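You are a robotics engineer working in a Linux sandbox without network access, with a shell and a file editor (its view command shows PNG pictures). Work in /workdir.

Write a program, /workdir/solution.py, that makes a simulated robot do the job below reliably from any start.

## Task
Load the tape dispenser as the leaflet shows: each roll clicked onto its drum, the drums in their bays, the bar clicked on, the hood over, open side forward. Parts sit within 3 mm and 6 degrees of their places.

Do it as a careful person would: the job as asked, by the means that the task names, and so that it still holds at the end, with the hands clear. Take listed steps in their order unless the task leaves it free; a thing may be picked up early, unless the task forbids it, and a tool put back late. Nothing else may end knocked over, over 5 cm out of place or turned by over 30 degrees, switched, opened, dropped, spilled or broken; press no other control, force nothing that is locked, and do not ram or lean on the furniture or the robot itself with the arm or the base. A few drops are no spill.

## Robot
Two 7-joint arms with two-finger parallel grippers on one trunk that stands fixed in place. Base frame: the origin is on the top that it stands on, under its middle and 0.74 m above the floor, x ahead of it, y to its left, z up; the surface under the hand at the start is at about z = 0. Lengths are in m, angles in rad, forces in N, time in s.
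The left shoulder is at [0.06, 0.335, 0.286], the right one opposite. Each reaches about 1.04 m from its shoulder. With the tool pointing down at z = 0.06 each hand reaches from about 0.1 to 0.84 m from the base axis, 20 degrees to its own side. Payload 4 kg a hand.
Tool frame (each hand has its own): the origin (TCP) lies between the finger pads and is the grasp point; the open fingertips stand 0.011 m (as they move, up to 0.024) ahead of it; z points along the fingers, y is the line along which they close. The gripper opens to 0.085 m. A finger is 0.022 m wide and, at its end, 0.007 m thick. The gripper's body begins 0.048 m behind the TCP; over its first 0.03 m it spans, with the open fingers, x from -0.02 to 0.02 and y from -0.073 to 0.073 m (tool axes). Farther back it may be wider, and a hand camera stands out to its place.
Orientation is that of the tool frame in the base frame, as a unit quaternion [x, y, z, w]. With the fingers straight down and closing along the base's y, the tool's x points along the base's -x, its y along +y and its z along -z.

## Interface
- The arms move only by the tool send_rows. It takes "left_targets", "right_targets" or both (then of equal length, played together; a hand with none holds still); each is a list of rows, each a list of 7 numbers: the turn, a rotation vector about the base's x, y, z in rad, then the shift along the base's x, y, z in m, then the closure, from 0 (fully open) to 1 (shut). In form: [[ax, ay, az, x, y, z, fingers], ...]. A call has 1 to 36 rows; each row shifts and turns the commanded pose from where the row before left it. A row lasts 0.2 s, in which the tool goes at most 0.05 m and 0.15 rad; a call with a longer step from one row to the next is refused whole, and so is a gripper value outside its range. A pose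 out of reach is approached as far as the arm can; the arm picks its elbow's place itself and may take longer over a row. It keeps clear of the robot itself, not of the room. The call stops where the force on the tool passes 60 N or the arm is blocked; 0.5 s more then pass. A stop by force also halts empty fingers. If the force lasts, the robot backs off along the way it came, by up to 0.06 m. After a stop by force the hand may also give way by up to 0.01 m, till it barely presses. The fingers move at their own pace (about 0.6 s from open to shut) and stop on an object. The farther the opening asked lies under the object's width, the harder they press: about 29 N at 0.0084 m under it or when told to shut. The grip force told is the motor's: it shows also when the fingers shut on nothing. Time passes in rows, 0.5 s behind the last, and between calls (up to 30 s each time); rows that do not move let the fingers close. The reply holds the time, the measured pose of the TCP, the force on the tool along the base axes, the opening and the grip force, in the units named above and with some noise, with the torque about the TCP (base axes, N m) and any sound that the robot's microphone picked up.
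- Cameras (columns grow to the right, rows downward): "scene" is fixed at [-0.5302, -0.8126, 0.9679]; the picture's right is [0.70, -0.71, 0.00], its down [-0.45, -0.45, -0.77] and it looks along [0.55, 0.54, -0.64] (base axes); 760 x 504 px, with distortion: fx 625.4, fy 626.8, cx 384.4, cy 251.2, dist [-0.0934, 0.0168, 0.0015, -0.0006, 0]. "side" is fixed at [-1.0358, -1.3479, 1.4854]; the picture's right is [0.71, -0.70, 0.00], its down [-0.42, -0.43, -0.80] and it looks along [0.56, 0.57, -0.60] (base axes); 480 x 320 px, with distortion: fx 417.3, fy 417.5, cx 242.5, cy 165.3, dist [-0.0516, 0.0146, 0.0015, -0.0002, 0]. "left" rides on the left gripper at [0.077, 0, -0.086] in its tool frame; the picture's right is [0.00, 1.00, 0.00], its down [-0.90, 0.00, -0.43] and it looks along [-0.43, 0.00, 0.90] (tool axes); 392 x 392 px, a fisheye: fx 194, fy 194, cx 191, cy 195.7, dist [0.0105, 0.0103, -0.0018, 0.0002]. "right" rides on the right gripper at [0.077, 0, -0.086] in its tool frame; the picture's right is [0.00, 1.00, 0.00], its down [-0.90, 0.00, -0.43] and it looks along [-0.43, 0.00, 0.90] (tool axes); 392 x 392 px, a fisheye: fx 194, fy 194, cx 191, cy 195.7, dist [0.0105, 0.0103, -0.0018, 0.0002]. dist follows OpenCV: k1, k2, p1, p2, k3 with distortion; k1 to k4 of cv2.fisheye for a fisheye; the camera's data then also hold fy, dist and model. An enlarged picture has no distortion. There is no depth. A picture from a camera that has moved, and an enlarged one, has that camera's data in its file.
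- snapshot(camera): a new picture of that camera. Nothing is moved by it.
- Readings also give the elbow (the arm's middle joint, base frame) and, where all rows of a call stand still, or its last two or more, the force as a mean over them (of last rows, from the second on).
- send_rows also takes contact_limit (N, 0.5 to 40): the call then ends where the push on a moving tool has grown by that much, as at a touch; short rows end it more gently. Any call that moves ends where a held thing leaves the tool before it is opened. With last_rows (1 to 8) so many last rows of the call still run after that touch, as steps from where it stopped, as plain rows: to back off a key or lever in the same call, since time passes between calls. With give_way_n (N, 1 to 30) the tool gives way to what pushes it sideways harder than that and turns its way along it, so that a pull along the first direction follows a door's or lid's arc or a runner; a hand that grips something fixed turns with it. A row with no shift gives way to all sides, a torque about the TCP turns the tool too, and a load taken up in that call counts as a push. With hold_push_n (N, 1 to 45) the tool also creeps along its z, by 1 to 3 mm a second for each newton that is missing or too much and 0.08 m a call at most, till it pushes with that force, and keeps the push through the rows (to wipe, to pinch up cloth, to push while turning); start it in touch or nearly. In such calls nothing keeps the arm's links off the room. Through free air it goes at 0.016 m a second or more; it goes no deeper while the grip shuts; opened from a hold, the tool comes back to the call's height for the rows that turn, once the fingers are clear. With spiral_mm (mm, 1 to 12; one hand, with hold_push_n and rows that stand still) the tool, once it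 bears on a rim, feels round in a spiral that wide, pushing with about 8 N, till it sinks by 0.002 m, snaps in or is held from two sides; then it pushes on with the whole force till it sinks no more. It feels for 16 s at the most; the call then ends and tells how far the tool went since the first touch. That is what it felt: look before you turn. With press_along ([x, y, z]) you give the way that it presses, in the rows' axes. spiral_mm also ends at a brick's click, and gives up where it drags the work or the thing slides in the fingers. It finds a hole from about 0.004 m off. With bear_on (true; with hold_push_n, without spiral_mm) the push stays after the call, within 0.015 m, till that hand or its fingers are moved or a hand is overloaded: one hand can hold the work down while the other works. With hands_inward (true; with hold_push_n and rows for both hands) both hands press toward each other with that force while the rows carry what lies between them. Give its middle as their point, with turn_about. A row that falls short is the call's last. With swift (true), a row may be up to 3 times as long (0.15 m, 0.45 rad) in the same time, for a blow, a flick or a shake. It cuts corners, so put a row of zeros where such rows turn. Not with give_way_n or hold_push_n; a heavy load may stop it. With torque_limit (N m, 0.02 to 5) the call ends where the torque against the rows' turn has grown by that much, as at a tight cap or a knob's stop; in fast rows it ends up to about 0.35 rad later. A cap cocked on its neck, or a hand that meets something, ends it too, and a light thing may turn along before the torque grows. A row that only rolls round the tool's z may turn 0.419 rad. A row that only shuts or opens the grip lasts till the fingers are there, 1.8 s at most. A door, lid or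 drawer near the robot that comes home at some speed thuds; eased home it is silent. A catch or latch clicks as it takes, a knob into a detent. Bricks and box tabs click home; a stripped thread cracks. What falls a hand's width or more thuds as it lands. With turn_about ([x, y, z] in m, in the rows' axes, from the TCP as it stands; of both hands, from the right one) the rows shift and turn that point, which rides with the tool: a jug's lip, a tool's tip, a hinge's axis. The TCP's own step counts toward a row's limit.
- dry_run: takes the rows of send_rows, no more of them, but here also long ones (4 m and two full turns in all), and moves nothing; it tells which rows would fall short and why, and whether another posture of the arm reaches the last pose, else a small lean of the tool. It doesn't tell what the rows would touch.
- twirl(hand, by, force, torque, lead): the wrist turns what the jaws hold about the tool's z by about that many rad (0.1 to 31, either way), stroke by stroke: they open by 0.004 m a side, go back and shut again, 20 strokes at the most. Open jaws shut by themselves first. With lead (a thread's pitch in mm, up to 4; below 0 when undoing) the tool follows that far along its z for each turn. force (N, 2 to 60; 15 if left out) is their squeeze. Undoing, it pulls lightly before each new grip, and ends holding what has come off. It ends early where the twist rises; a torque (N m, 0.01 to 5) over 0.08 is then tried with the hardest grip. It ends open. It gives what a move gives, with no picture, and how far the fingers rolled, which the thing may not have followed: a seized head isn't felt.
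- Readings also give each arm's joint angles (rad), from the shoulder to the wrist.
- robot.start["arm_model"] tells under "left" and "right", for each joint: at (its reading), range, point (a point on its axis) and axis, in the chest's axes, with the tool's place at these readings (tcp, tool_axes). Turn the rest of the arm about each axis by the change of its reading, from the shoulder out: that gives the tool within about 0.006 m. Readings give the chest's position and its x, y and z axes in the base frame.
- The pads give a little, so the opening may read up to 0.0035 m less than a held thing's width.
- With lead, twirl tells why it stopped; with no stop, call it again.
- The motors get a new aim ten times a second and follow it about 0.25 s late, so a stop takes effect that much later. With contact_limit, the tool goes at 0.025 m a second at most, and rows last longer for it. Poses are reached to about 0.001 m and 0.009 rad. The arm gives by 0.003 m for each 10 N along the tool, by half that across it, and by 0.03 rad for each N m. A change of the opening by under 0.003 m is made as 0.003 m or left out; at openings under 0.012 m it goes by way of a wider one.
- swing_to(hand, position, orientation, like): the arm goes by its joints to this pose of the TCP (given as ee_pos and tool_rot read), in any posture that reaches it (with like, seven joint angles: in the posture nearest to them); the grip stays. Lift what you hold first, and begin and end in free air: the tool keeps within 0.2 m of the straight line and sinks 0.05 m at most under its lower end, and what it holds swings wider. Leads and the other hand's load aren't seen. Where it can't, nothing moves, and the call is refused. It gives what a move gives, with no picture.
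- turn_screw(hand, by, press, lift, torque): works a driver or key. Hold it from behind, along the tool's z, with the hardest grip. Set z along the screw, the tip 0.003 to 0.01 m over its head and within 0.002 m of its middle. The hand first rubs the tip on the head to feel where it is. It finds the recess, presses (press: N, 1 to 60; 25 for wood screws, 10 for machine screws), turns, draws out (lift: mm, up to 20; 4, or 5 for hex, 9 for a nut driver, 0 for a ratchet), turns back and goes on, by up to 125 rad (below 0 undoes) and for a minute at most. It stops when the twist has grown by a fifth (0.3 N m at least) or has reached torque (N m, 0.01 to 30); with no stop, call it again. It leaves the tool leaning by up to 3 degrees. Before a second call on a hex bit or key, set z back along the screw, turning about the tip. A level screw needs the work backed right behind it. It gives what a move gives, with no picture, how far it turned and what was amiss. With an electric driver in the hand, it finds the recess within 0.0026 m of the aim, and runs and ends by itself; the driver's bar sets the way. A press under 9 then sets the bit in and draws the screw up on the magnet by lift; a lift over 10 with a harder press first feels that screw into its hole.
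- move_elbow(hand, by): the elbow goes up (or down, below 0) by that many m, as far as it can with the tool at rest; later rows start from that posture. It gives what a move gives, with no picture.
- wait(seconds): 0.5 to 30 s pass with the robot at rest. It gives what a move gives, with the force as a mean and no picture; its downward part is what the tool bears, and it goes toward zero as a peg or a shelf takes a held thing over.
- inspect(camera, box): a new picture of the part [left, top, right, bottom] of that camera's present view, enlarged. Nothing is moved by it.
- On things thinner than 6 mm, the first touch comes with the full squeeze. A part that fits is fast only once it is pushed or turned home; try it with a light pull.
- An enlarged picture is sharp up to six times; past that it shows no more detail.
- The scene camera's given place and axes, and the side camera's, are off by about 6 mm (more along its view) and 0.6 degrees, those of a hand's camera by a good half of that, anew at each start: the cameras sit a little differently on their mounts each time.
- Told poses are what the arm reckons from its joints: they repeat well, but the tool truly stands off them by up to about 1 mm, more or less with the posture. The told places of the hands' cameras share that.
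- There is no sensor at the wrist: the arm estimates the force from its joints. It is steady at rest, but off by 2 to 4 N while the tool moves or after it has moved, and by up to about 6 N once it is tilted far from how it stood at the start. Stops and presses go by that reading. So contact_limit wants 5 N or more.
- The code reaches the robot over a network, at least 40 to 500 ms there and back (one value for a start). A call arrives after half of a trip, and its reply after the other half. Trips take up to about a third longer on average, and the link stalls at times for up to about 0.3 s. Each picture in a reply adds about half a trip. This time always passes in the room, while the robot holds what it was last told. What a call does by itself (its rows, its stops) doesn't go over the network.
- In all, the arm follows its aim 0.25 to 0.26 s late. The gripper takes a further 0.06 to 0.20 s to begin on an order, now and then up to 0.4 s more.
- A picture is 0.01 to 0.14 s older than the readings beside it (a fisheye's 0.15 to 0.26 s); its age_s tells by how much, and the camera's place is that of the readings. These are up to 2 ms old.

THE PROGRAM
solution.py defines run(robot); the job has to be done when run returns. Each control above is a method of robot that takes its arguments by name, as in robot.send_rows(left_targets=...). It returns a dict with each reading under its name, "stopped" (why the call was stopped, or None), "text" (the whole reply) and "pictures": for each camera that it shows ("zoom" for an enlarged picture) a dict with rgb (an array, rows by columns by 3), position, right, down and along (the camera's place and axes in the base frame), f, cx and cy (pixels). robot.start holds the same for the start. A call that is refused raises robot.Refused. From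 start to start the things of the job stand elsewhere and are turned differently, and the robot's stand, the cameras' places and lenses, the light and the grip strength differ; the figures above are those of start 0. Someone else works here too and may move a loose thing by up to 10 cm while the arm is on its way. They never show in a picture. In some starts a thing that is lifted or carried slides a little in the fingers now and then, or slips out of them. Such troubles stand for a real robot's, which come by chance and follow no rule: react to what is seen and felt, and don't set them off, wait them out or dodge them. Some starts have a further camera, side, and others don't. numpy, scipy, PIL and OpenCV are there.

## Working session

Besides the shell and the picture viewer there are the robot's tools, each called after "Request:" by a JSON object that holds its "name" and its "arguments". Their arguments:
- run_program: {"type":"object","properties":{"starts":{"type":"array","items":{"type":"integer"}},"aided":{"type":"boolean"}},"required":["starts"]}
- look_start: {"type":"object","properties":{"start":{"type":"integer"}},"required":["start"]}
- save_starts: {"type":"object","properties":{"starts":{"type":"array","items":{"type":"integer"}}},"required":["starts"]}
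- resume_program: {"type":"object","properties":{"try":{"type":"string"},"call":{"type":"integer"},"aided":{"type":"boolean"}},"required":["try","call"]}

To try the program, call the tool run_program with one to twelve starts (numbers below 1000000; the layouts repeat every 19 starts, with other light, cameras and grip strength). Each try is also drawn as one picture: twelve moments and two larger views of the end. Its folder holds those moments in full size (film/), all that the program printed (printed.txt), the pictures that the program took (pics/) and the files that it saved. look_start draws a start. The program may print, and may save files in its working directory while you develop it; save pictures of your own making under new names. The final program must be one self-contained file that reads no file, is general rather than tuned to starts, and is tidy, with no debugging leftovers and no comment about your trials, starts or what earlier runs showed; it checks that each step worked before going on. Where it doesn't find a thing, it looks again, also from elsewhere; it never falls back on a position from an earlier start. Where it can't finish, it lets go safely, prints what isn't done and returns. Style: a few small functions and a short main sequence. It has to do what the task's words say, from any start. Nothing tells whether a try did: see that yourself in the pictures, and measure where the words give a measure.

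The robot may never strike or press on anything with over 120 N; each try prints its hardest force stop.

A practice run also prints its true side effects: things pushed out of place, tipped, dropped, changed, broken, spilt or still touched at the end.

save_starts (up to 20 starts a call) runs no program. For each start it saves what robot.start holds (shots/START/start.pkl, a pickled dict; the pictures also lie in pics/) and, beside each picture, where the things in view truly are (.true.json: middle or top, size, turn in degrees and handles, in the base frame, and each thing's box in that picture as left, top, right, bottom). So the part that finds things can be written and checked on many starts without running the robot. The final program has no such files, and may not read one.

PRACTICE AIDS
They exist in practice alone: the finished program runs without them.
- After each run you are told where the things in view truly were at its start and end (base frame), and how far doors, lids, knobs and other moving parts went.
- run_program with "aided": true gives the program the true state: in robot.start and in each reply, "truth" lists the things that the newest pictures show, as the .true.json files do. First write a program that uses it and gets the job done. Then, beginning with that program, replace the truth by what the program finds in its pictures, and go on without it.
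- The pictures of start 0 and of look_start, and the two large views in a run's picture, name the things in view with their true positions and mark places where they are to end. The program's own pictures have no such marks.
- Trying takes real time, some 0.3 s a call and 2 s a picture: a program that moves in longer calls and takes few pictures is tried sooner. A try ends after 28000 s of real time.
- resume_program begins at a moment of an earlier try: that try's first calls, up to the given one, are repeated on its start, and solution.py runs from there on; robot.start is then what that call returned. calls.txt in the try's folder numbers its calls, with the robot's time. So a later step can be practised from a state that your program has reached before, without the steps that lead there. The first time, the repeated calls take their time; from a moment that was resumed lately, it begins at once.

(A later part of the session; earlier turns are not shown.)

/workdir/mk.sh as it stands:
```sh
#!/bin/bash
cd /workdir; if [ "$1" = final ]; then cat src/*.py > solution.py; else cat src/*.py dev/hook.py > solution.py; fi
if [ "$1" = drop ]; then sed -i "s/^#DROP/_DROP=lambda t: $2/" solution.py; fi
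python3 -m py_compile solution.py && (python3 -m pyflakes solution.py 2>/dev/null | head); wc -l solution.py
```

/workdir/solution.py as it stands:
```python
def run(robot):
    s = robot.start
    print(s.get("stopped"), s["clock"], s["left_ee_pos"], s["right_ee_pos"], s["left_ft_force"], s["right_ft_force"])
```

Request:
{"name": "resume_program", "arguments": {"try": "052_start108", "call": 197}}

```text
start 108: the program ran to its end; ended at 375 s after 0 calls; force stops 0; side effects: feed drum medium is still touched; picture: runs/058_start108/film.png
truly, at the start (base frame, m): bench tape dispenser middle [0.225, 0.008, 0.042], turned 8.0 degrees; yellow drum middle [0.37, 0.41, 0.023], turned -93.0 degrees; red drum middle [0.406, 0.057, 0.025], turned 16.0 degrees; blue drum middle [0.358, 0.207, 0.035], turned -93.0 degrees; clear dust hood middle [0.448, -0.298, 0.068], turned -86.0 degrees; narrow tape roll middle [0.199, 0.349, 0.006], turned 144.0 degrees; medium tape roll middle [0.12, 0.185, 0.012], turned -64.0 degrees; wide tape roll middle [0.321, -0.264, 0.018], turned -95.0 degrees; tape rest bar middle [0.211, -0.414, 0.006], turned 121.0 degrees; leaflet middle [0.603, 0.036, 0.133], turned -87.0 degrees
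truly, at the end (base frame, m): bench tape dispenser middle [0.225, 0.008, 0.042], turned 8.0 degrees; yellow drum middle [0.163, 0.017, 0.07], turned -83.0 degrees; red drum middle [0.37, 0.41, 0.029], turned 112.0 degrees; blue drum middle [0.358, 0.207, 0.035], turned -93.0 degrees; clear dust hood middle [0.448, -0.298, 0.068], turned -86.0 degrees; narrow tape roll middle [0.163, 0.017, 0.07], turned 97.0 degrees; medium tape roll middle [0.12, 0.185, 0.012], turned -64.0 degrees; wide tape roll middle [0.321, -0.264, 0.018], turned -95.0 degrees; tape rest bar middle [0.211, -0.414, 0.006], turned 121.0 degrees; loading board middle [0.364, 0.309, 0.007], turned -93.0 degrees; sealed tape carton middle [0.61, 0.53, 0.055], turned -84.0 degrees; leaflet middle [0.603, 0.036, 0.133], turned -87.0 degrees
stopped in row 3 (left hand): the force on the tool changed by as much as was asked; the commanded pose now lies on the row's line, as far along as the tool got 374.8 [0.3697, 0.41, 0.0695] [0.1646, 0.0097, 0.2202] [0.4, -0.1, 1.7] [1.1, 0.4, -2.4]
```

```bash
cd /workdir; paste <(sed -n 180,200p runs/052_start108/calls.txt) <(sed -n 180,200p runs/058_start108/calls.txt); ls runs/058_start108/film
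```

```text
180 349.0 s send_rows	180 349.0 s send_rows
181 350.3 s send_rows	181 350.3 s send_rows
182 351.3 s send_rows	182 351.3 s send_rows
183 352.8 s send_rows	183 352.8 s send_rows
184 355.0 s send_rows	184 355.0 s send_rows
185 359.1 s swing_to	185 359.1 s swing_to
186 359.8 s send_rows	186 359.8 s send_rows
187 359.9 s inspect	187 359.9 s inspect
188 360.1 s inspect	188 360.1 s inspect
189 360.9 s send_rows	189 360.9 s send_rows
190 361.7 s send_rows	190 361.7 s send_rows
191 362.4 s send_rows	191 362.4 s send_rows
192 370.2 s send_rows	192 370.2 s send_rows
193 370.2 s inspect	193 370.2 s inspect
194 370.4 s snapshot	194 370.4 s snapshot
195 371.4 s send_rows	195 371.4 s send_rows
196 372.7 s send_rows	196 373.6 s send_rows
197 374.3 s send_rows	197 374.8 s send_rows
198 375.6 s send_rows	
199 377.4 s send_rows	
200 378.6 s send_rows	
00_261s.png
01_283s.png
02_283s.png
03_299s.png
04_316s.png
05_316s.png
06_334s.png
07_334s.png
08_353s.png
09_374s.png
10_374s.png
11_375s.png
```

```bash
cd /workdir; ./mk.sh drop 0.45
```

```text
2118 solution.py
```

Request:
{"name": "run_program", "arguments": {"starts": [110,111,112,113,114,115,116,117,118,119], "aided": true}}

```text
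start 110: the program ran to its end; ended at 1534 s after 719 calls; force stops 0; side effects: none; picture: runs/059_start110/film.png
truly, at the start (base frame, m): bench tape dispenser middle [0.297, 0.162, 0.042], turned 130.0 degrees; yellow drum middle [0.445, 0.385, 0.019], turned -82.0 degrees; red drum middle [0.579, 0.287, 0.029], turned -138.0 degrees; blue drum middle [0.503, 0.219, 0.035], turned -138.0 degrees; clear dust hood middle [0.11, -0.069, 0.068], turned 49.0 degrees; narrow tape roll middle [0.468, 0.575, 0.006], turned -109.0 degrees; medium tape roll middle [0.291, 0.423, 0.012], turned 114.0 degrees; wide tape roll middle [0.039, 0.142, 0.018], turned 64.0 degrees; tape rest bar middle [0.023, -0.164, 0.006], turned 140.0 degrees; leaflet middle [0.4, -0.093, 0.133], turned -135.0 degrees; loading board middle [0.579, 0.287, 0.007], turned -138.0 degrees
truly, at the end (base frame, m): bench tape dispenser middle [0.297, 0.162, 0.042], turned 130.0 degrees; yellow drum middle [0.323, 0.105, 0.07], turned -139.0 degrees; red drum middle [0.292, 0.143, 0.07], turned 40.0 degrees; blue drum middle [0.254, 0.188, 0.07], turned 40.0 degrees; clear dust hood middle [0.162, 0.101, 0.055], turned 127.0 degrees; narrow tape roll middle [0.323, 0.105, 0.07], turned -139.0 degrees; medium tape roll middle [0.292, 0.143, 0.07], turned 40.0 degrees; wide tape roll middle [0.254, 0.188, 0.07], turned 40.0 degrees; tape rest bar middle [0.317, 0.18, 0.024], turned -50.0 degrees; loading board middle [0.58, 0.291, 0.007], turned -139.0 degrees; leaflet middle [0.399, -0.099, 0.133], turned -136.0 degrees
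EXC RuntimeError('too many troubles')
troubles 25

start 111: the program ran to its end; ended at 1556 s after 736 calls; force stops 0; side effects: none; picture: runs/059_start111/film.png
truly, at the start (base frame, m): bench tape dispenser middle [0.298, -0.282, 0.042], turned 28.0 degrees; yellow drum middle [0.35, 0.165, 0.023], turned -89.0 degrees; red drum middle [0.351, 0.063, 0.029], turned -89.0 degrees; blue drum middle [0.478, 0.052, 0.031], turned -55.0 degrees; clear dust hood middle [0.351, -0.492, 0.068], turned -8.0 degrees; narrow tape roll middle [0.187, 0.093, 0.006], turned -23.0 degrees; medium tape roll middle [0.181, -0.043, 0.012], turned -176.0 degrees; wide tape roll middle [0.155, -0.557, 0.018], turned 163.0 degrees; tape rest bar middle [0.32, -0.741, 0.006], turned -112.0 degrees; leaflet middle [0.594, -0.228, 0.133], turned -86.0 degrees; loading board middle [0.351, 0.063, 0.007], turned -89.0 degrees
truly, at the end (base frame, m): bench tape dispenser middle [0.298, -0.282, 0.042], turned 28.0 degrees; yellow drum middle [0.237, -0.296, 0.07], turned 118.0 degrees; red drum middle [0.279, -0.273, 0.07], turned 118.0 degrees; blue drum middle [0.332, -0.245, 0.07], turned -62.0 degrees; clear dust hood middle [0.337, -0.59, 0.055], turned -7.0 degrees; narrow tape roll middle [0.237, -0.296, 0.07], turned -62.0 degrees; medium tape roll middle [0.279, -0.273, 0.07], turned 118.0 degrees; wide tape roll middle [0.332, -0.245, 0.07], turned -62.0 degrees; tape rest bar middle [0.33, -0.344, 0.058], turned 28.0 degrees; sealed tape carton middle [0.61, 0.28, 0.055], turned -84.0 degrees
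troubles 11

start 112: the program ran to its end; ended at 1262 s after 556 calls; force stops 0; side effects: none; picture: runs/059_start112/film.png
truly, at the start (base frame, m): bench tape dispenser middle [0.244, 0.115, 0.042], turned -93.0 degrees; yellow drum middle [0.544, 0.384, 0.019], turned 14.0 degrees; red drum middle [0.355, 0.39, 0.029], turned -90.0 degrees; blue drum middle [0.355, 0.288, 0.035], turned -90.0 degrees; clear dust hood middle [0.348, -0.125, 0.068], turned -93.0 degrees; narrow tape roll middle [0.076, 0.474, 0.006], turned 33.0 degrees; medium tape roll middle [0.207, 0.325, 0.012], turned 37.0 degrees; wide tape roll middle [0.359, -0.347, 0.018], turned -17.0 degrees; tape rest bar middle [0.16, -0.216, 0.006], turned 1.0 degrees; loading board middle [0.355, 0.39, 0.007], turned -90.0 degrees; leaflet middle [0.548, 0.096, 0.133], turned -88.0 degrees; sealed tape carton middle [0.61, 0.63, 0.055], turned -84.0 degrees
truly, at the end (base frame, m): bench tape dispenser middle [0.244, 0.115, 0.042], turned -93.0 degrees; yellow drum middle [0.33, 0.484, 0.033], turned 151.0 degrees; red drum middle [0.354, 0.39, 0.029], turned -76.0 degrees; blue drum middle [0.355, 0.288, 0.035], turned -90.0 degrees; clear dust hood middle [0.348, -0.125, 0.068], turned -93.0 degrees; narrow tape roll middle [0.325, 0.458, 0.034], turned -153.0 degrees; medium tape roll middle [0.207, 0.325, 0.012], turned 37.0 degrees; wide tape roll middle [0.359, -0.347, 0.018], turned -17.0 degrees; tape rest bar middle [0.16, -0.216, 0.006], turned 1.0 degrees; loading board middle [0.354, 0.39, 0.007], turned -90.0 degrees; leaflet middle [0.548, 0.096, 0.133], turned -88.0 degrees; sealed tape carton middle [0.61, 0.63, 0.055], turned -84.0 degrees
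troubles 11

start 113: the program ran to its end; ended at 1180 s after 600 calls; force stops 0; side effects: none; picture: runs/059_start113/film.png
truly, at the start (base frame, m): bench tape dispenser middle [0.473, -0.058, 0.042], turned -11.0 degrees; yellow drum middle [0.986, -0.062, 0.019], turned 93.0 degrees; red drum middle [0.779, -0.053, 0.029], turned -176.0 degrees; blue drum middle [0.677, -0.06, 0.035], turned -176.0 degrees; clear dust hood middle [0.217, -0.078, 0.068], turned -101.0 degrees; narrow tape roll middle [0.458, 0.138, 0.006], turned 76.0 degrees; medium tape roll middle [0.734, 0.117, 0.012], turned 17.0 degrees; wide tape roll middle [0.387, 0.27, 0.018], turned -160.0 degrees; tape rest bar middle [0.214, 0.058, 0.006], turned 177.0 degrees; leaflet middle [0.534, -0.301, 0.133], turned -176.0 degrees
truly, at the end (base frame, m): bench tape dispenser middle [0.473, -0.058, 0.042], turned -11.0 degrees; yellow drum middle [0.417, -0.031, 0.07], turned 80.0 degrees; red drum middle [0.464, -0.04, 0.07], turned 79.0 degrees; blue drum middle [0.523, -0.052, 0.07], turned -101.0 degrees; clear dust hood middle [0.475, -0.043, 0.082], turned -10.0 degrees; narrow tape roll middle [0.417, -0.031, 0.07], turned 80.0 degrees; medium tape roll middle [0.464, -0.04, 0.07], turned -101.0 degrees; wide tape roll middle [0.523, -0.052, 0.07], turned -101.0 degrees; tape rest bar middle [0.46, -0.127, 0.058], turned 169.0 degrees; leaflet middle [0.534, -0.301, 0.133], turned -176.0 degrees; loading board middle [0.784, -0.053, 0.007], turned -176.0 degrees
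troubles 7

start 114: the program ran to its end; ended at 1128 s after 574 calls; force stops 0; side effects: none; picture: runs/059_start114/film.png
truly, at the start (base frame, m): bench tape dispenser middle [0.244, -0.004, 0.042], turned 168.0 degrees; yellow drum middle [0.416, 0.412, 0.023], turned -105.0 degrees; red drum middle [0.389, 0.314, 0.029], turned -105.0 degrees; blue drum middle [0.362, 0.216, 0.035], turned -105.0 degrees; clear dust hood middle [0.394, -0.314, 0.068], turned -96.0 degrees; narrow tape roll middle [0.22, 0.457, 0.006], turned -78.0 degrees; medium tape roll middle [0.194, 0.219, 0.012], turned 33.0 degrees; wide tape roll middle [0.167, -0.235, 0.018], turned -107.0 degrees; tape rest bar middle [0.168, -0.464, 0.006], turned -44.0 degrees; leaflet middle [0.603, 0.048, 0.133], turned -93.0 degrees; loading board middle [0.389, 0.314, 0.007], turned -105.0 degrees
truly, at the end (base frame, m): bench tape dispenser middle [0.244, -0.004, 0.042], turned 168.0 degrees; yellow drum middle [0.3, -0.033, 0.07], turned -102.0 degrees; red drum middle [0.252, -0.022, 0.07], turned 78.0 degrees; blue drum middle [0.194, -0.01, 0.07], turned 78.0 degrees; clear dust hood middle [0.24, -0.02, 0.082], turned 168.0 degrees; narrow tape roll middle [0.3, -0.033, 0.07], turned -102.0 degrees; medium tape roll middle [0.252, -0.022, 0.07], turned -102.0 degrees; wide tape roll middle [0.194, -0.01, 0.07], turned 78.0 degrees; tape rest bar middle [0.259, 0.064, 0.058], turned 168.0 degrees; loading board middle [0.389, 0.314, 0.007], turned -105.0 degrees; leaflet middle [0.603, 0.048, 0.133], turned -93.0 degrees
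troubles 7

start 115: the program ran to its end; ended at 1379 s after 622 calls; force stops 0; side effects: order box leaflet was pushed out of place; picture: runs/059_start115/film.png
truly, at the start (base frame, m): bench tape dispenser middle [0.3, -0.263, 0.042], turned 84.0 degrees; yellow drum middle [0.362, 0.307, 0.023], turned -91.0 degrees; red drum middle [0.43, -0.048, 0.025], turned 6.0 degrees; blue drum middle [0.326, -0.067, 0.031], turned -104.0 degrees; clear dust hood middle [0.294, -0.617, 0.068], turned 15.0 degrees; narrow tape roll middle [0.19, 0.234, 0.006], turned -79.0 degrees; medium tape roll middle [0.156, 0.079, 0.012], turned 23.0 degrees; wide tape roll middle [0.029, -0.207, 0.018], turned 100.0 degrees; tape rest bar middle [0.204, -0.45, 0.006], turned 36.0 degrees; leaflet middle [0.602, -0.129, 0.133], turned -93.0 degrees; loading board middle [0.36, 0.205, 0.007], turned -91.0 degrees
truly, at the end (base frame, m): bench tape dispenser middle [0.3, -0.263, 0.042], turned 84.0 degrees; yellow drum middle [0.277, -0.321, 0.07], turned -6.0 degrees; red drum middle [0.283, -0.273, 0.07], turned -6.0 degrees; blue drum middle [0.357, 0.105, 0.035], turned -123.0 degrees; clear dust hood middle [0.294, -0.617, 0.068], turned 15.0 degrees; narrow tape roll middle [0.277, -0.321, 0.07], turned -6.0 degrees; medium tape roll middle [0.283, -0.273, 0.07], turned 174.0 degrees; wide tape roll middle [0.356, 0.118, 0.057], turned 96.0 degrees; tape rest bar middle [0.204, -0.45, 0.006], turned 36.0 degrees; label feeder middle [0.291, 1.165, 0.038], turned -90.0 degrees
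troubles 9

start 116: the program ran to its end; ended at 2781 s after 1477 calls; force stops 0; side effects: none; picture: runs/059_start116/film.png
truly, at the start (base frame, m): bench tape dispenser middle [0.218, 0.279, 0.042], turned 94.0 degrees; yellow drum middle [0.494, 0.554, 0.019], turned -147.0 degrees; red drum middle [0.252, 0.596, 0.025], turned 95.0 degrees; blue drum middle [0.355, 0.488, 0.035], turned -90.0 degrees; clear dust hood middle [0.378, 0.025, 0.068], turned -79.0 degrees; narrow tape roll middle [0.133, 0.745, 0.006], turned -12.0 degrees; medium tape roll middle [0.149, 0.551, 0.012], turned -4.0 degrees; wide tape roll middle [0.164, 0.054, 0.018], turned 166.0 degrees; tape rest bar middle [0.163, -0.072, 0.006], turned -161.0 degrees; leaflet middle [0.562, 0.257, 0.133], turned -90.0 degrees; loading board middle [0.355, 0.59, 0.007], turned -90.0 degrees
truly, at the end (base frame, m): bench tape dispenser middle [0.218, 0.279, 0.042], turned 94.0 degrees; yellow drum middle [0.207, 0.218, 0.07], turned 3.0 degrees; red drum middle [0.204, 0.266, 0.07], turned 4.0 degrees; blue drum middle [0.2, 0.326, 0.07], turned -176.0 degrees; clear dust hood middle [0.296, 0.035, 0.068], turned -79.0 degrees; narrow tape roll middle [0.207, 0.218, 0.07], turned 3.0 degrees; medium tape roll middle [0.204, 0.266, 0.07], turned -176.0 degrees; wide tape roll middle [0.2, 0.326, 0.07], turned -176.0 degrees; tape rest bar middle [0.288, 0.284, 0.059], turned -86.0 degrees; leaflet middle [0.563, 0.258, 0.133], turned -90.0 degrees; loading board middle [0.353, 0.556, 0.007], turned -92.0 degrees
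EXC RuntimeError('too many troubles')
troubles 25

start 117: the program ran to its end; ended at 1074 s after 548 calls; force stops 0; side effects: none; picture: runs/059_start117/film.png
truly, at the start (base frame, m): bench tape dispenser middle [0.246, -0.205, 0.042], turned -79.0 degrees; yellow drum middle [0.355, 0.239, 0.023], turned -82.0 degrees; red drum middle [0.37, 0.138, 0.029], turned -82.0 degrees; blue drum middle [0.427, -0.085, 0.031], turned 48.0 degrees; clear dust hood middle [0.392, -0.478, 0.068], turned -117.0 degrees; narrow tape roll middle [0.22, 0.224, 0.006], turned -69.0 degrees; medium tape roll middle [0.152, 0.004, 0.012], turned 93.0 degrees; wide tape roll middle [0.133, -0.47, 0.018], turned -164.0 degrees; tape rest bar middle [0.144, -0.625, 0.006], turned 22.0 degrees; leaflet middle [0.608, -0.202, 0.133], turned -88.0 degrees; loading board middle [0.37, 0.138, 0.007], turned -82.0 degrees
truly, at the end (base frame, m): bench tape dispenser middle [0.246, -0.205, 0.042], turned -79.0 degrees; yellow drum middle [0.25, -0.143, 0.07], turned -169.0 degrees; red drum middle [0.259, -0.19, 0.07], turned 11.0 degrees; blue drum middle [0.271, -0.249, 0.07], turned 11.0 degrees; clear dust hood middle [0.261, -0.203, 0.082], turned -79.0 degrees; narrow tape roll middle [0.25, -0.143, 0.07], turned -169.0 degrees; medium tape roll middle [0.259, -0.19, 0.07], turned -169.0 degrees; wide tape roll middle [0.271, -0.249, 0.07], turned -169.0 degrees; tape rest bar middle [0.177, -0.218, 0.058], turned -79.0 degrees; leaflet middle [0.61, -0.203, 0.133], turned -89.0 degrees; loading board middle [0.372, 0.137, 0.007], turned -82.0 degrees
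troubles 5

start 118: the program ran to its end; ended at 2474 s after 1130 calls; force stops 0; side effects: none; picture: runs/059_start118/film.png
truly, at the start (base frame, m): bench tape dispenser middle [0.218, 0.027, 0.042], turned -173.0 degrees; yellow drum middle [0.417, 0.477, 0.023], turned -103.0 degrees; red drum middle [0.407, 0.097, 0.025], turned 72.0 degrees; blue drum middle [0.372, 0.278, 0.035], turned -103.0 degrees; clear dust hood middle [0.515, -0.193, 0.068], turned -6.0 degrees; narrow tape roll middle [0.21, 0.484, 0.006], turned 10.0 degrees; medium tape roll middle [0.188, 0.287, 0.012], turned -94.0 degrees; wide tape roll middle [0.156, -0.173, 0.018], turned -42.0 degrees; tape rest bar middle [0.297, -0.372, 0.006], turned -142.0 degrees; leaflet middle [0.6, 0.102, 0.133], turned -94.0 degrees; loading board middle [0.394, 0.378, 0.007], turned -103.0 degrees
truly, at the end (base frame, m): bench tape dispenser middle [0.218, 0.027, 0.042], turned -173.0 degrees; yellow drum middle [0.279, 0.018, 0.07], turned -83.0 degrees; red drum middle [0.232, 0.012, 0.07], turned 97.0 degrees; blue drum middle [0.172, 0.005, 0.07], turned 97.0 degrees; clear dust hood middle [0.491, -0.377, 0.055], turned -11.0 degrees; narrow tape roll middle [0.279, 0.018, 0.07], turned -83.0 degrees; medium tape roll middle [0.232, 0.012, 0.07], turned -83.0 degrees; wide tape roll middle [0.172, 0.005, 0.07], turned -83.0 degrees; tape rest bar middle [0.209, 0.096, 0.058], turned -173.0 degrees
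troubles 17

start 119: the program ran to its end; ended at 1987 s after 818 calls; force stops 0; side effects: none; picture: runs/059_start119/film.png
truly, at the start (base frame, m): bench tape dispenser middle [0.261, -0.228, 0.042], turned 11.0 degrees; yellow drum middle [0.409, 0.193, 0.023], turned -100.0 degrees; red drum middle [0.252, 0.114, 0.025], turned -168.0 degrees; blue drum middle [0.374, -0.008, 0.035], turned -100.0 degrees; clear dust hood middle [0.385, -0.472, 0.068], turned -59.0 degrees; narrow tape roll middle [0.128, 0.124, 0.006], turned 105.0 degrees; medium tape roll middle [0.144, -0.009, 0.012], turned -156.0 degrees; wide tape roll middle [0.084, -0.471, 0.018], turned 128.0 degrees; tape rest bar middle [0.219, -0.681, 0.006], turned 127.0 degrees; leaflet middle [0.605, -0.277, 0.133], turned -88.0 degrees; loading board middle [0.391, 0.092, 0.007], turned -100.0 degrees; sealed tape carton middle [0.61, 0.33, 0.055], turned -84.0 degrees
truly, at the end (base frame, m): bench tape dispenser middle [0.261, -0.228, 0.042], turned 11.0 degrees; yellow drum middle [0.2, -0.223, 0.07], turned 101.0 degrees; red drum middle [0.247, -0.215, 0.07], turned -79.0 degrees; blue drum middle [0.306, -0.203, 0.07], turned -78.0 degrees; clear dust hood middle [0.258, -0.212, 0.082], turned 11.0 degrees; narrow tape roll middle [0.2, -0.223, 0.07], turned -79.0 degrees; medium tape roll middle [0.247, -0.215, 0.07], turned -79.0 degrees; wide tape roll middle [0.306, -0.203, 0.07], turned 102.0 degrees; tape rest bar middle [0.275, -0.297, 0.058], turned -169.0 degrees; leaflet middle [0.605, -0.277, 0.133], turned -88.0 degrees; loading board middle [0.392, 0.093, 0.007], turned -100.0 degrees
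troubles 12
```

```bash
cd /workdir && ls && cat mk.sh && wc -l src/*.py && ls runs | tail -15
```

```text
__pycache__
dev
mk.sh
mont.py
pics
runs
shots
solution.py
src
start0
truth.py
view
#!/bin/bash
cd /workdir; if [ "$1" = final ]; then cat src/*.py > solution.py; else cat src/*.py dev/hook.py > solution.py; fi
if [ "$1" = drop ]; then sed -i "s/^#DROP/_DROP=lambda t: $2/" solution.py; fi
python3 -m py_compile solution.py && (python3 -m pyflakes solution.py 2>/dev/null | head); wc -l solution.py
  295 src/a_shapes.py
  112 src/b_arm.py
  163 src/c_vision.py
  139 src/d_search.py
  121 src/e_things.py
  282 src/f_hand.py
  411 src/g_look.py
  497 src/h_job.py
 2020 total
054_start108
055_start108
056_start108
057_start108
058_start108
059_start110
059_start111
059_start112
059_start113
059_start114
059_start115
059_start116
059_start117
059_start118
059_start119
```

```bash
cd /workdir && cat src/h_job.py
```

```text
# ---------------------------------------------------------------- picking and placing

LIFT = 0.13
REGRASP_COST = 5.0
PICK_WAYS = (0.05 * Z, LIFT * Z)
NUDGES = np.array([(0, 0, 0), (1, 0, 0), (-1, 0, 0), (0, 1, 0), (0, -1, 0), (2, 0.7, 0), (-2, -0.7, 0),
                   (-0.7, 2, 0), (0.7, -2, 0)]) * MM


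def grasp_costs(hand, thing):
    """For each grasp, the cost of taking the thing from where it lies, and the posture over it."""
    tools = thing.pose @ np.array([grasp.tool for grasp in thing.grasps])
    usable = (tools[:, 2, 2] < -0.3) & (np.abs(tools[:, 2, 1]) < 0.2)
    cost, joints = np.full(len(tools), np.inf), np.zeros((len(tools), 7))
    room = Room(hand, [thing], other_arm=False)
    for opening in {grasp.opening for grasp in thing.grasps}:
        some = usable & [grasp.opening == opening for grasp in thing.grasps]
        if some.any():
            cost[some], joints[some] = room.rate(tools[some], hand_balls(opening), PICK_WAYS)
    return cost + [grasp.cost + 1.3 * thing.slips * grasp.within for grasp in thing.grasps], joints


def off_diagonal(drum, tools):
    """0 where the fingers close midway between a drum's spokes, 1 where they close along a spoke."""
    closing = tools[..., :3, 1] @ drum.pose[:3, :3]
    return (closing[..., 0] ** 2 - closing[..., 1] ** 2) ** 2


def goal_costs(hand, thing, grasps, goal):
    """Costs and postures, by grasp and by pose of the goal, of bringing the thing there."""
    tools = (goal.base.pose @ np.array(goal.poses))[None] @ np.array([grasp.tool for grasp in grasps])[:, None]
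    cost, joints = np.full(tools.shape[:2], np.inf), np.zeros((*tools.shape[:2], 7))
    room, ways = Room(hand, [thing], other_arm=False), (goal.stages[0] / 2 * Z, goal.stages[0] * Z)
    least = -4 * MM if len(grasps) == 1 else -1 * MM
    for opening in {grasp.opening for grasp in grasps}:
        some = (tools[..., 2, 2] < -0.3) & np.array([[grasp.opening == opening] for grasp in grasps])
        if some.any():
            cost[some], joints[some] = room.rate(tools[some], hand_balls(opening - 4 * MM), ways, least)
    return cost + 10 * thing.soft * off_diagonal(goal.base, tools), joints


def direct_costs(bench, thing, goal):
    return {hand: goal_costs(hand, thing, thing.grasps, goal)[0].min(1) for hand in bench.hands}


def detour_cost(hand, direct):
    """The cost of going on to the goal with a new grasp, of the other hand or of the same."""
    return min(REGRASP_COST + direct[hand.other].min(), 2 * REGRASP_COST + direct[hand].min())


def onward_costs(bench, thing, goal):
    """By hand and grasp, the cost of going on to the goal, if there is one."""
    if goal is None:
        return dict.fromkeys(bench.hands, 0)
    direct = direct_costs(bench, thing, goal)
    return {hand: np.minimum(direct[hand], detour_cost(hand, direct)) for hand in bench.hands}


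def best_pick(bench, thing, onward):
    """The cheapest way to take the thing: its cost, the hand, the grasp and the posture over it."""
    choices = []
    for hand in bench.hands:
        cost, joints = grasp_costs(hand, thing)
        cost += onward[hand]
        choices.append((cost.min(), hand, thing.grasps[cost.argmin()], joints[cost.argmin()]))
    return min(choices, key=lambda choice: choice[0])


def cost_if(bench, moved, pose, thing, goal):
    """What it would cost to take a thing to its goal, if it or another lay somewhere else."""
    real, moved.pose = moved.pose, pose
    cost = best_pick(bench, thing, onward_costs(bench, thing, goal))[0]
    moved.pose = real
    return cost


def close_in(bench, hand, thing, grasp, way, distances):
    """Comes to a grasp from one side, looking at the thing at each distance, and shuts the fingers."""
    for distance in distances:
        expected = thing.pose
        hand.reach(frame(distance * way) @ thing.pose @ grasp.tool, speed=0.015)
        seen = locate(bench, hand, thing, KNOWN * (2, 2, 2, 2, 2, 3), LOOSE, TUMBLED)
        if not seen or apart(expected, thing.pose)[0] > 3 * MM + 0.1 * distance:
            thing.sure = False
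            raise Trouble(f"the {thing.name} isn't where it was")
    hand.reach(frame(0.016 * way) @ thing.pose @ grasp.tool)
    hand.reach(thing.pose @ grasp.tool, speed=0.004, contact_limit=7)
    hand.take_hold(thing, grasp)


def pick(bench, thing, goal):
    """Takes a thing up; or, if it is hemmed in, the part that is in the way."""
    cost, hand, grasp, joints = best_pick(bench, thing, onward_costs(bench, thing, goal))
    if cost == np.inf:
        for other in bench.things.values():
            if goal and other.grasps and other.sure and other not in (thing, goal.base):
                if cost_if(bench, other, None, thing, goal) < np.inf:
                    return pick(bench, other, None)
        thing.sure = False
        raise Trouble(f"no way to carry the {thing.name} to its place")
    hand.set_opening(grasp.opening)
    travel(hand, joints)
    close_in(bench, hand, thing, grasp, Z, (LIFT, 0.04))
    bench.sounds = ""
    hand.reach(raised(hand.pose, 0.02), speed=0.005)
    hand.reach(raised(hand.pose, LIFT - 0.02), speed=0.015)


def meeting_poses(giver):
    """Tool poses in which a hand holds its load out to the other."""
    toward = np.sign(giver.other.chain.points[0, 1])
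    poses = []
    for x, y, z in itertools.product((0.27, 0.38, 0.5), (-0.16, 0, 0.16), (0.24, 0.36)):
        for bearing, slope in itertools.product((40, 80), (0, 45, 80)):
            pointing = carry(spin(toward * bearing * DEG) @ spin(slope * DEG, Y), X)
            poses += [axes_frame(unit(np.cross(Z, pointing)), pointing, (x, y, z)) @ roll for roll in QUARTERS]
    return np.array(poses)


def receiving_costs(taker, thing, pose, giver_balls):
    """For each grasp, the cost of taking the thing from the other hand, and the posture before it."""
    room = Room(taker, [thing], other_arm=False, extra=giver_balls)
    tools = pose @ np.array([grasp.tool for grasp in thing.grasps])
    cost, joints = np.full(len(tools), np.inf), np.zeros((len(tools), 7))
    for opening in {grasp.opening for grasp in thing.grasps}:
        some = np.array([grasp.opening == opening and grasp.in_air for grasp in thing.grasps])
        if some.any():
            cost[some], joints[some] = room.rate(tools[some], hand_balls(opening), (-0.045 * Z, -0.09 * Z),
                                                 least=8 * MM, in_tool=True, upright=0.1)
    return cost + [grasp.cost for grasp in thing.grasps], joints


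def meeting_posture(giver, onward):
    """The posture in which a hand's load is best taken over by the other hand."""
    tools, plans = meeting_poses(giver), []
    room = Room(giver, other_arm=False)
    cost, joints = room.rate(tools, giver.carried(), (-0.07 * Z,), least=0.03, in_tool=True, upright=0.1)
    for k in np.argsort(cost + RANDOM.uniform(0, 0.7, len(cost))):
        if cost[k] == np.inf or len(plans) > 24 and min(plan[0] for plan in plans) < np.inf:
            break
        posture = giver.chain.solve(tools[k:k + 1], joints[k])[0]
        body = giver.chain.balls(posture, hand_balls(giver.opening))[0]
        taking = receiving_costs(giver.other, giver.load, tools[k] @ giver.grip, body)[0]
        plans.append((cost[k] + (taking + onward).min(), posture[0]))
    total, posture = min(plans, key=lambda plan: plan[0], default=(np.inf, None))
    if total == np.inf:
        raise Trouble(f"no way to pass the {giver.load.name} from hand to hand")
    return posture


def hand_over(bench, giver, goal):
    thing, taker = giver.load, giver.other
    onward = onward_costs(bench, thing, goal)[taker]
    posture = meeting_posture(giver, onward)
    travel(giver, posture)
    locate_load(bench, giver)
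    cost, joints = receiving_costs(taker, thing, thing.pose, giver.body())
    k = np.argmin(cost + onward)
    grasp, meeting = thing.grasps[k], giver.pose
    try:
        if cost[k] + onward[k] == np.inf:
            raise Trouble(f"the {thing.name} is held out badly")
        taker.set_opening(grasp.opening)
        if not follow(taker, joints[k]):
            travel(taker, joints[k])
            if not follow(giver, posture):
                raise Trouble("the hands can't meet")
        close_in(bench, taker, thing, grasp, -(thing.pose @ grasp.tool)[:3, 2], (0.09, 0.035))
    except Trouble:
        giver.shunned.append(meeting)
        if np.linalg.norm(taker.pose[:3, 3] - thing.centre) < 0.1:
            taker.move(taker.pose @ frame(-0.07 * Z), speed=0.012)
        raise
    giver.let_go(giver.width + 0.02)
    giver.reach(giver.pose @ frame(-0.07 * Z), speed=0.012)


def held_grasp(hand):
    return hand.grasp._replace(tool=inverse(hand.grip))


def sink(hand, target, slack):
    """Goes down till something is touched; tells whether the tool came within slack of the target."""
    for limit in (6, 8):
        hand.move(raised(target, -1 * MM), speed=0.0025, contact_limit=limit)
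        hand.check_load()
        if hand.pose[2, 3] - target[2, 3] < slack:
            return True
    return False


def take_aim(bench, hand, goal, place, first):
    """Looks at the load and at its base, and lines them up; gives the tool's pose for the place."""
    if not locate_load(bench, hand) and first:
        raise Trouble(f"the {hand.load.name} can't be made out in the hand")
    if not locate_base(bench, hand, goal.base) and first:
        goal.base.sure = False
        raise Trouble(f"the {goal.base.name} isn't where it was")
    target = goal.base.pose @ place @ inverse(hand.grip)
    for _ in range(3):
        off = carry(target @ hand.grip, hand.load.probes) - carry(hand.load.pose, hand.load.probes)
        if np.abs(off[:, :2]).max() > 0.45 * MM:
            hand.move(raised(target, -off[:, 2].mean()), speed=0.005)
    return target


def lower(bench, hand, goal, place):
    """Lowers the load stage by stage. Where it catches on an edge, it is tried a little to the side."""
    stages, nudges = list(goal.stages[1:]), list(NUDGES)
    hand.reach(raised(goal.base.pose @ place @ inverse(hand.grip), goal.stages[0]))
    while stages:
        target = take_aim(bench, hand, goal, frame(nudges[0]) @ place, stages[0] == goal.stages[1])
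        height = hand.pose[2, 3]
        if sink(hand, raised(target, stages[0]), goal.slack):
            stages.pop(0)
            continue
        hand.move(raised(hand.pose, min(height - hand.pose[2, 3], 0.014)), speed=0.005)
        nudges.pop(0)
        if not nudges:
            hand.shunned.append(hand.pose)
            raise Trouble(f"the {hand.load.name} catches on something")


def back_off(hand, grasp):
    hand.let_go(grasp.opening - 4 * MM)
    hand.reach(raised(hand.pose, 0.03), speed=0.006)
    hand.reach(raised(hand.pose, 0.065))


def put(bench, hand, goal):
    """Sets the load in its place, lets go, and looks where it has come to lie."""
    thing, grasp = hand.load, held_grasp(hand)
    cost, joints = goal_costs(hand, thing, [grasp], goal)
    k = np.argmin(cost[0])
    travel(hand, joints[0, k])
    lower(bench, hand, goal, goal.poses[k])
    if grasp.within:
        sink(hand, raised(hand.pose, 10 * MM - 2 * thing.middle[2]), 4 * MM)
    thing.sure = False
    back_off(hand, grasp)
    thing.pose = goal.base.pose @ goal.poses[k]
    falls = (9 * MM - 2 * thing.middle[2], -2 * MM) if thing.soft else (0,)
    thing.sure = locate(bench, hand, thing, KNOWN * (1, 1, 2, 4, 4, 4), LOOSE, TUMBLED, TUMBLED, heights=falls)


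def free_places(bench, thing, rest):
    """Some poses on the table, in the leaflet's frame, and how much room the thing has in each."""
    spots = lattice(np.arange(-0.5, 0.51, 0.04), np.arange(-0.5, -0.17, 0.04), 0)
    places = np.array([frame(spot) @ turn @ rest for spot in spots for turn in yaws(45)])
    taken = [carry(t.pose, t.shape.skin) for t in bench.things.values() if t.pose is not None and t is not thing]
    taken += [hand.chain.column[:, :3] for hand in bench.hands] + [MAST[:1, :3]]
    outlines = carry(bench.things["leaflet"].pose @ places, thing.probes[::3])
    room = cKDTree(np.vstack(taken)[:, :2]).query(outlines[..., :2], distance_upper_bound=0.1)[0].min(1).clip(0, 0.1)
    best = np.argsort(-room * RANDOM.uniform(0.3, 1, len(room)))[:300]
    return places[best], room[best]


def set_down(bench, hand, goal=None):
    """Lays the load on a free part of the table, from where it can be taken on to the goal.

    Tells whether there is such a place.
    """
    thing, grasp, leaflet = hand.load, held_grasp(hand), bench.things["leaflet"]
    rest = thing.rests[0][0] @ max(thing.twins, key=lambda twin: (thing.pose @ twin)[2, 2])
    if goal is None and (rest @ grasp.tool)[2, 2] > -0.3:
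        rest = thing.shape.on_table(spin(np.pi, X) @ hand.grip)
    places, room = free_places(bench, thing, rest)
    cost, joints = (values[0] for values in goal_costs(hand, thing, [grasp], Goal(leaflet, places, (LIFT,), 0)))
    cost += 8 * np.exp(-room / 0.03) + 3 * apart(leaflet.pose @ places, thing.pose)[0]
    tried = [k for k in np.argsort(cost + RANDOM.uniform(0, 2, len(cost)))[:16] if cost[k] < np.inf]
    if not tried:
        return False
    k = min(tried, key=lambda k: cost[k] + 2 * (cost_if(bench, thing, leaflet.pose @ places[k], thing, goal)))
    travel(hand, joints[k])
    locate_load(bench, hand)
    target = leaflet.pose @ places[k] @ inverse(hand.grip)
    hand.reach(raised(target, 0.06))
    sink(hand, raised(target, -4 * MM), 7 * MM)
    back_off(hand, grasp)
    thing.sure = locate(bench, hand, thing, LYING, TUMBLED)
    return True


def rise(bench):
    """Takes both hands up out of the things."""
    for hand in bench.hands:
        lowest = carry(hand.pose, hand.carried()[:, :3])[:, 2].min()
        if lowest < bench.floor:
            hand.move(raised(hand.pose, bench.floor + 0.01 - lowest), speed=0.012)


def offsets(thing, goal):
    """How far the thing is from the nearest pose of the goal: sideways, upward, and in angle."""
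    places = goal.base.pose @ np.array(goal.poses)
    shift, angle = thing.centre - carry(places, thing.middle), apart(places, thing.pose)[1]
    k = np.argmin(np.linalg.norm(shift, axis=1) + 0.03 * angle)
    if len(goal.poses) > 8:
        angle[k] = np.arccos(np.clip(places[k, :3, 2] @ thing.pose[:3, 2], -1, 1))
    return np.linalg.norm(shift[k, :2]), shift[k, 2], angle[k]


def is_at(thing, goal, side=3 * MM, height=2.8 * MM, angle=5 * DEG):
    return thing.sure and bool(np.all(np.abs(offsets(thing, goal)) < (side, height, angle)))


def pass_on(bench, hand, goal, stuck):
    """Puts the load in its place, or takes it anew where that is the better way."""
    thing = hand.load
    cost = goal_costs(hand, thing, [held_grasp(hand)], goal)[0].min()
    needs_turning = thing.kind == "drum" or thing.kind == "bar" and hand.grip[2, 2] > -0.3
    if cost < detour_cost(hand, direct_costs(bench, thing, goal)) + 1 and not stuck:
        put(bench, hand, goal)
    elif needs_turning or not set_down(bench, hand, goal):
        hand_over(bench, hand, goal)


def bring(bench, thing, goal, done):
    """Works on a thing till it is in its place, whatever it takes: finding, picking, passing, putting."""
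    setbacks = 0
    for _ in range(24):
        holder = next((hand for hand in bench.hands if hand.load), None)
        try:
            if holder and holder.load is not thing:
                set_down(bench, holder)
            elif not goal.base.sure:
                find(bench, goal.base)
                if goal.base.pose[2, 2] < 0.97:
                    raise Missing(f"the {goal.base.name} has fallen over")
            elif holder:
                pass_on(bench, holder, goal, setbacks % 4 == 3)
            elif not thing.sure:
                find(bench, thing)
            elif not done():
                pick(bench, thing, goal)
            else:
                return
            setbacks += setbacks % 4 == 3
        except Missing:
            raise
        except Trouble as trouble:
            print(f"{trouble}; trying again")
            setbacks += 1
            rise(bench)
    raise Trouble(f"the {thing.name} wouldn't go into its place")


def touch(bench, thing, base, place, presses):
    """Sets the fingertips on a thing; gives the hand, and how far over its place the thing was felt."""
    tools, choices = base.pose @ place @ np.array([grasp.tool for grasp in presses]), []
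    for hand in bench.hands:
        room = Room(hand, [thing, base], other_arm=False)
        cost, joints = room.rate(tools, hand_balls(presses[0].opening), PICK_WAYS)
        cost += [grasp.cost for grasp in presses] + 0.3 * thing.soft * off_diagonal(base, tools)
        choices.append((cost.min(), hand, presses[cost.argmin()], joints[cost.argmin()]))
    cost, hand, grasp, joints = min(choices, key=lambda choice: choice[0])
    if cost == np.inf:
        raise Trouble(f"no way to press on the {thing.name}")
    hand.set_opening(grasp.opening)
    travel(hand, joints)
    hand.reach(raised(hand.pose, -0.05))
    if not locate_base(bench, hand, base):
        base.sure = thing.sure = False
        raise Trouble(f"the {base.name} isn't where it was")
    target = base.pose @ place @ grasp.tool
    hand.reach(raised(target, 0.045))
    sink(hand, raised(target, -6 * MM), 10 * MM)
    return hand, hand.pose[2, 3] - target[2, 3]


def press(bench, thing, base, place, presses):
    """Presses a thing home on its base; tells whether it clicked."""
    hand, _ = touch(bench, thing, base, place, presses)
    for force in (24, 34, 42):
        if "snap" not in bench.sounds:
            hand.send([np.zeros(6)] * 5, hold_push_n=force, press_along=[0, 0, -1])
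    hand.reach(raised(hand.pose, 0.09))
    return "snap" in bench.sounds


def insist(bench, step, *arguments):
    """Does a step, and does it again if it goes wrong."""
    for tries_left in range(3, -1, -1):
        try:
            return step(bench, *arguments)
        except Trouble as trouble:
            if not tries_left:
                raise
            print(f"{trouble}; beginning the step anew")
            clear_hands(bench)


def clear_hands(bench):
    rise(bench)
    for hand in bench.hands:
        for _ in range(3):
            try:
                if hand.load:
                    set_down(bench, hand)
            except Trouble as trouble:
                print(trouble)
            rise(bench)


# ---------------------------------------------------------------- the job

def hole_goal(board, x):
    places = [frame((x * MM, 0, HOLE_FLOOR * MM)) @ turn for turn in yaws(15)]
    return Goal(board, places, (0.11, 0.018, 0), 3 * MM)


def stand_in_board(bench, drum, width):
    """Sees to it that the drum stands in a hole of the board where it can be worked on."""
    board = bench.things["board"]
    for thing in (board, drum):
        if not thing.sure:
            find(bench, thing)
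    others = [t.centre for t in bench.things.values() if t.grasps and t is not drum and t.pose is not None
              and not t.soft]
    choices = []
    for x in HOLES_X:
        goal = hole_goal(board, x)
        tools = board.pose @ goal.poses[0] @ np.array([grasp.tool for grasp in rim_presses(width)])
        if min(np.linalg.norm((centre - tools[:, :3, 3].mean(0))[:2]) for centre in others) > 0.075:
            cost = min(Room(hand, [drum], False).rate(tools, hand_balls(0.074), PICK_WAYS)[0].min()
                       for hand in bench.hands)
            choices.append((min(cost, 50) - 4 * is_at(drum, goal, 5 * MM, 6 * MM, 6 * DEG), x))
    if not choices:
        raise Trouble("no hole of the board is free")
    goal = hole_goal(board, min(choices)[1])
    bring(bench, drum, goal, lambda: is_at(drum, goal, 5 * MM, 6 * MM, 6 * DEG))


def load_drum(bench, colour):
    """Clicks the roll onto its drum, which from then on count as one thing."""
    width = ROLL_WIDTH[colour]
    drum, roll, loaded = map(bench.things.get, (f"{colour} drum", f"{width} mm roll", f"loaded {colour} drum"))
    stand_in_board(bench, drum, width)
    places = [frame((ROLL_SEAT + width - 8) * MM * Z) @ turn @ twin for turn in yaws(15) for twin in roll.twins]
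    goal = Goal(drum, places, (0.1, 0.016, 0), 4 * MM)
    bring(bench, roll, goal, lambda: is_at(roll, goal, 8 * MM, width * MM, 13 * DEG))
    if not press(bench, roll, drum, np.eye(4), rim_presses(width)):
        drum.sure = roll.sure = bench.things["board"].sure = False
        raise Trouble(f"the {roll.name} didn't click")
    loaded.pose, loaded.sure, loaded.identified = drum.pose, True, True
    for part in (drum, roll):
        part.pose, part.sure = None, False


def fill_bay(bench, colour):
    half = (ROLL_SEAT + ROLL_WIDTH[colour] / 2) * MM
    seat = frame((BAY_X[colour] * MM - half, AXLE_Y * MM, AXLE_Z * MM), np.pi / 2 * Y)
    goal = Goal(bench.things["dispenser"], [seat @ turn for turn in yaws(10)], (0.11, 0.026, 0), 2.5 * MM)
    loaded = bench.things[f"loaded {colour} drum"]
    if not loaded.identified:
        load_drum(bench, colour)
    bring(bench, loaded, goal, lambda: is_at(loaded, goal))


def fit_bar(bench):
    """Clicks the bar on. Its faces look alike, but it clicks only the right way up."""
    bar, seat = bench.things["bar"], frame((0, POST_Y * MM, (POST_Z + 6) * MM))
    goal = Goal(bench.things["dispenser"], [seat @ turn for turn in QUARTERS[::2]], (0.085, 0.02, 0), 6 * MM)
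    bring(bench, bar, goal, lambda: is_at(bar, goal, height=6 * MM))
    if not press(bench, bar, goal.base, raised(seat, 6 * MM), bar_presses()):
        bar.pose = bar.pose @ bar.twins[1]
        raise Trouble("the bar didn't click, and is to be turned over")
    goal.base.shape.join(bar.shape, seat)
    bar.pose, bar.sure = None, False


def feels_seated(bench, hood):
    """Feels for the top of the knob, as pictures of the clear hood can't tell whether it stands on a lug."""
    hand, height = touch(bench, hood, hood, np.eye(4), knob_presses())
    hood.pose = raised(hood.pose, height)
    hand.reach(raised(hand.pose, 0.09))
    return carry(hood.pose, KNOB_TOP * MM * Z)[2] < (PLATE_Z + KNOB_TOP + 2) * MM


def fit_hood(bench):
    hood, seat = bench.things["hood"], frame((0, AXLE_Y * MM, PLATE_Z * MM))
    goal = Goal(bench.things["dispenser"], [seat], (0.12, 0.078, 0.014, -0.005), 7.5 * MM)
    bring(bench, hood, goal, lambda: is_at(hood, goal, 5 * MM, 9 * MM, 6 * DEG) and feels_seated(bench, hood))


def run(robot):
    bench = Bench(robot)
    steps = {"finding the dispenser": (get_bearings,), "finding the parts": (survey,),
             **{f"the {colour} drum with its roll": (fill_bay, colour) for colour in ROLL_WIDTH},
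             "the bar": (fit_bar,), "the hood": (fit_hood,)}
    for name in list(steps):
        try:
            insist(bench, *steps[name])
        except Trouble as trouble:
            print(f"Giving up: {trouble}. Not done: {', '.join(steps)}.")
            break
        del steps[name]
    clear_hands(bench)
```

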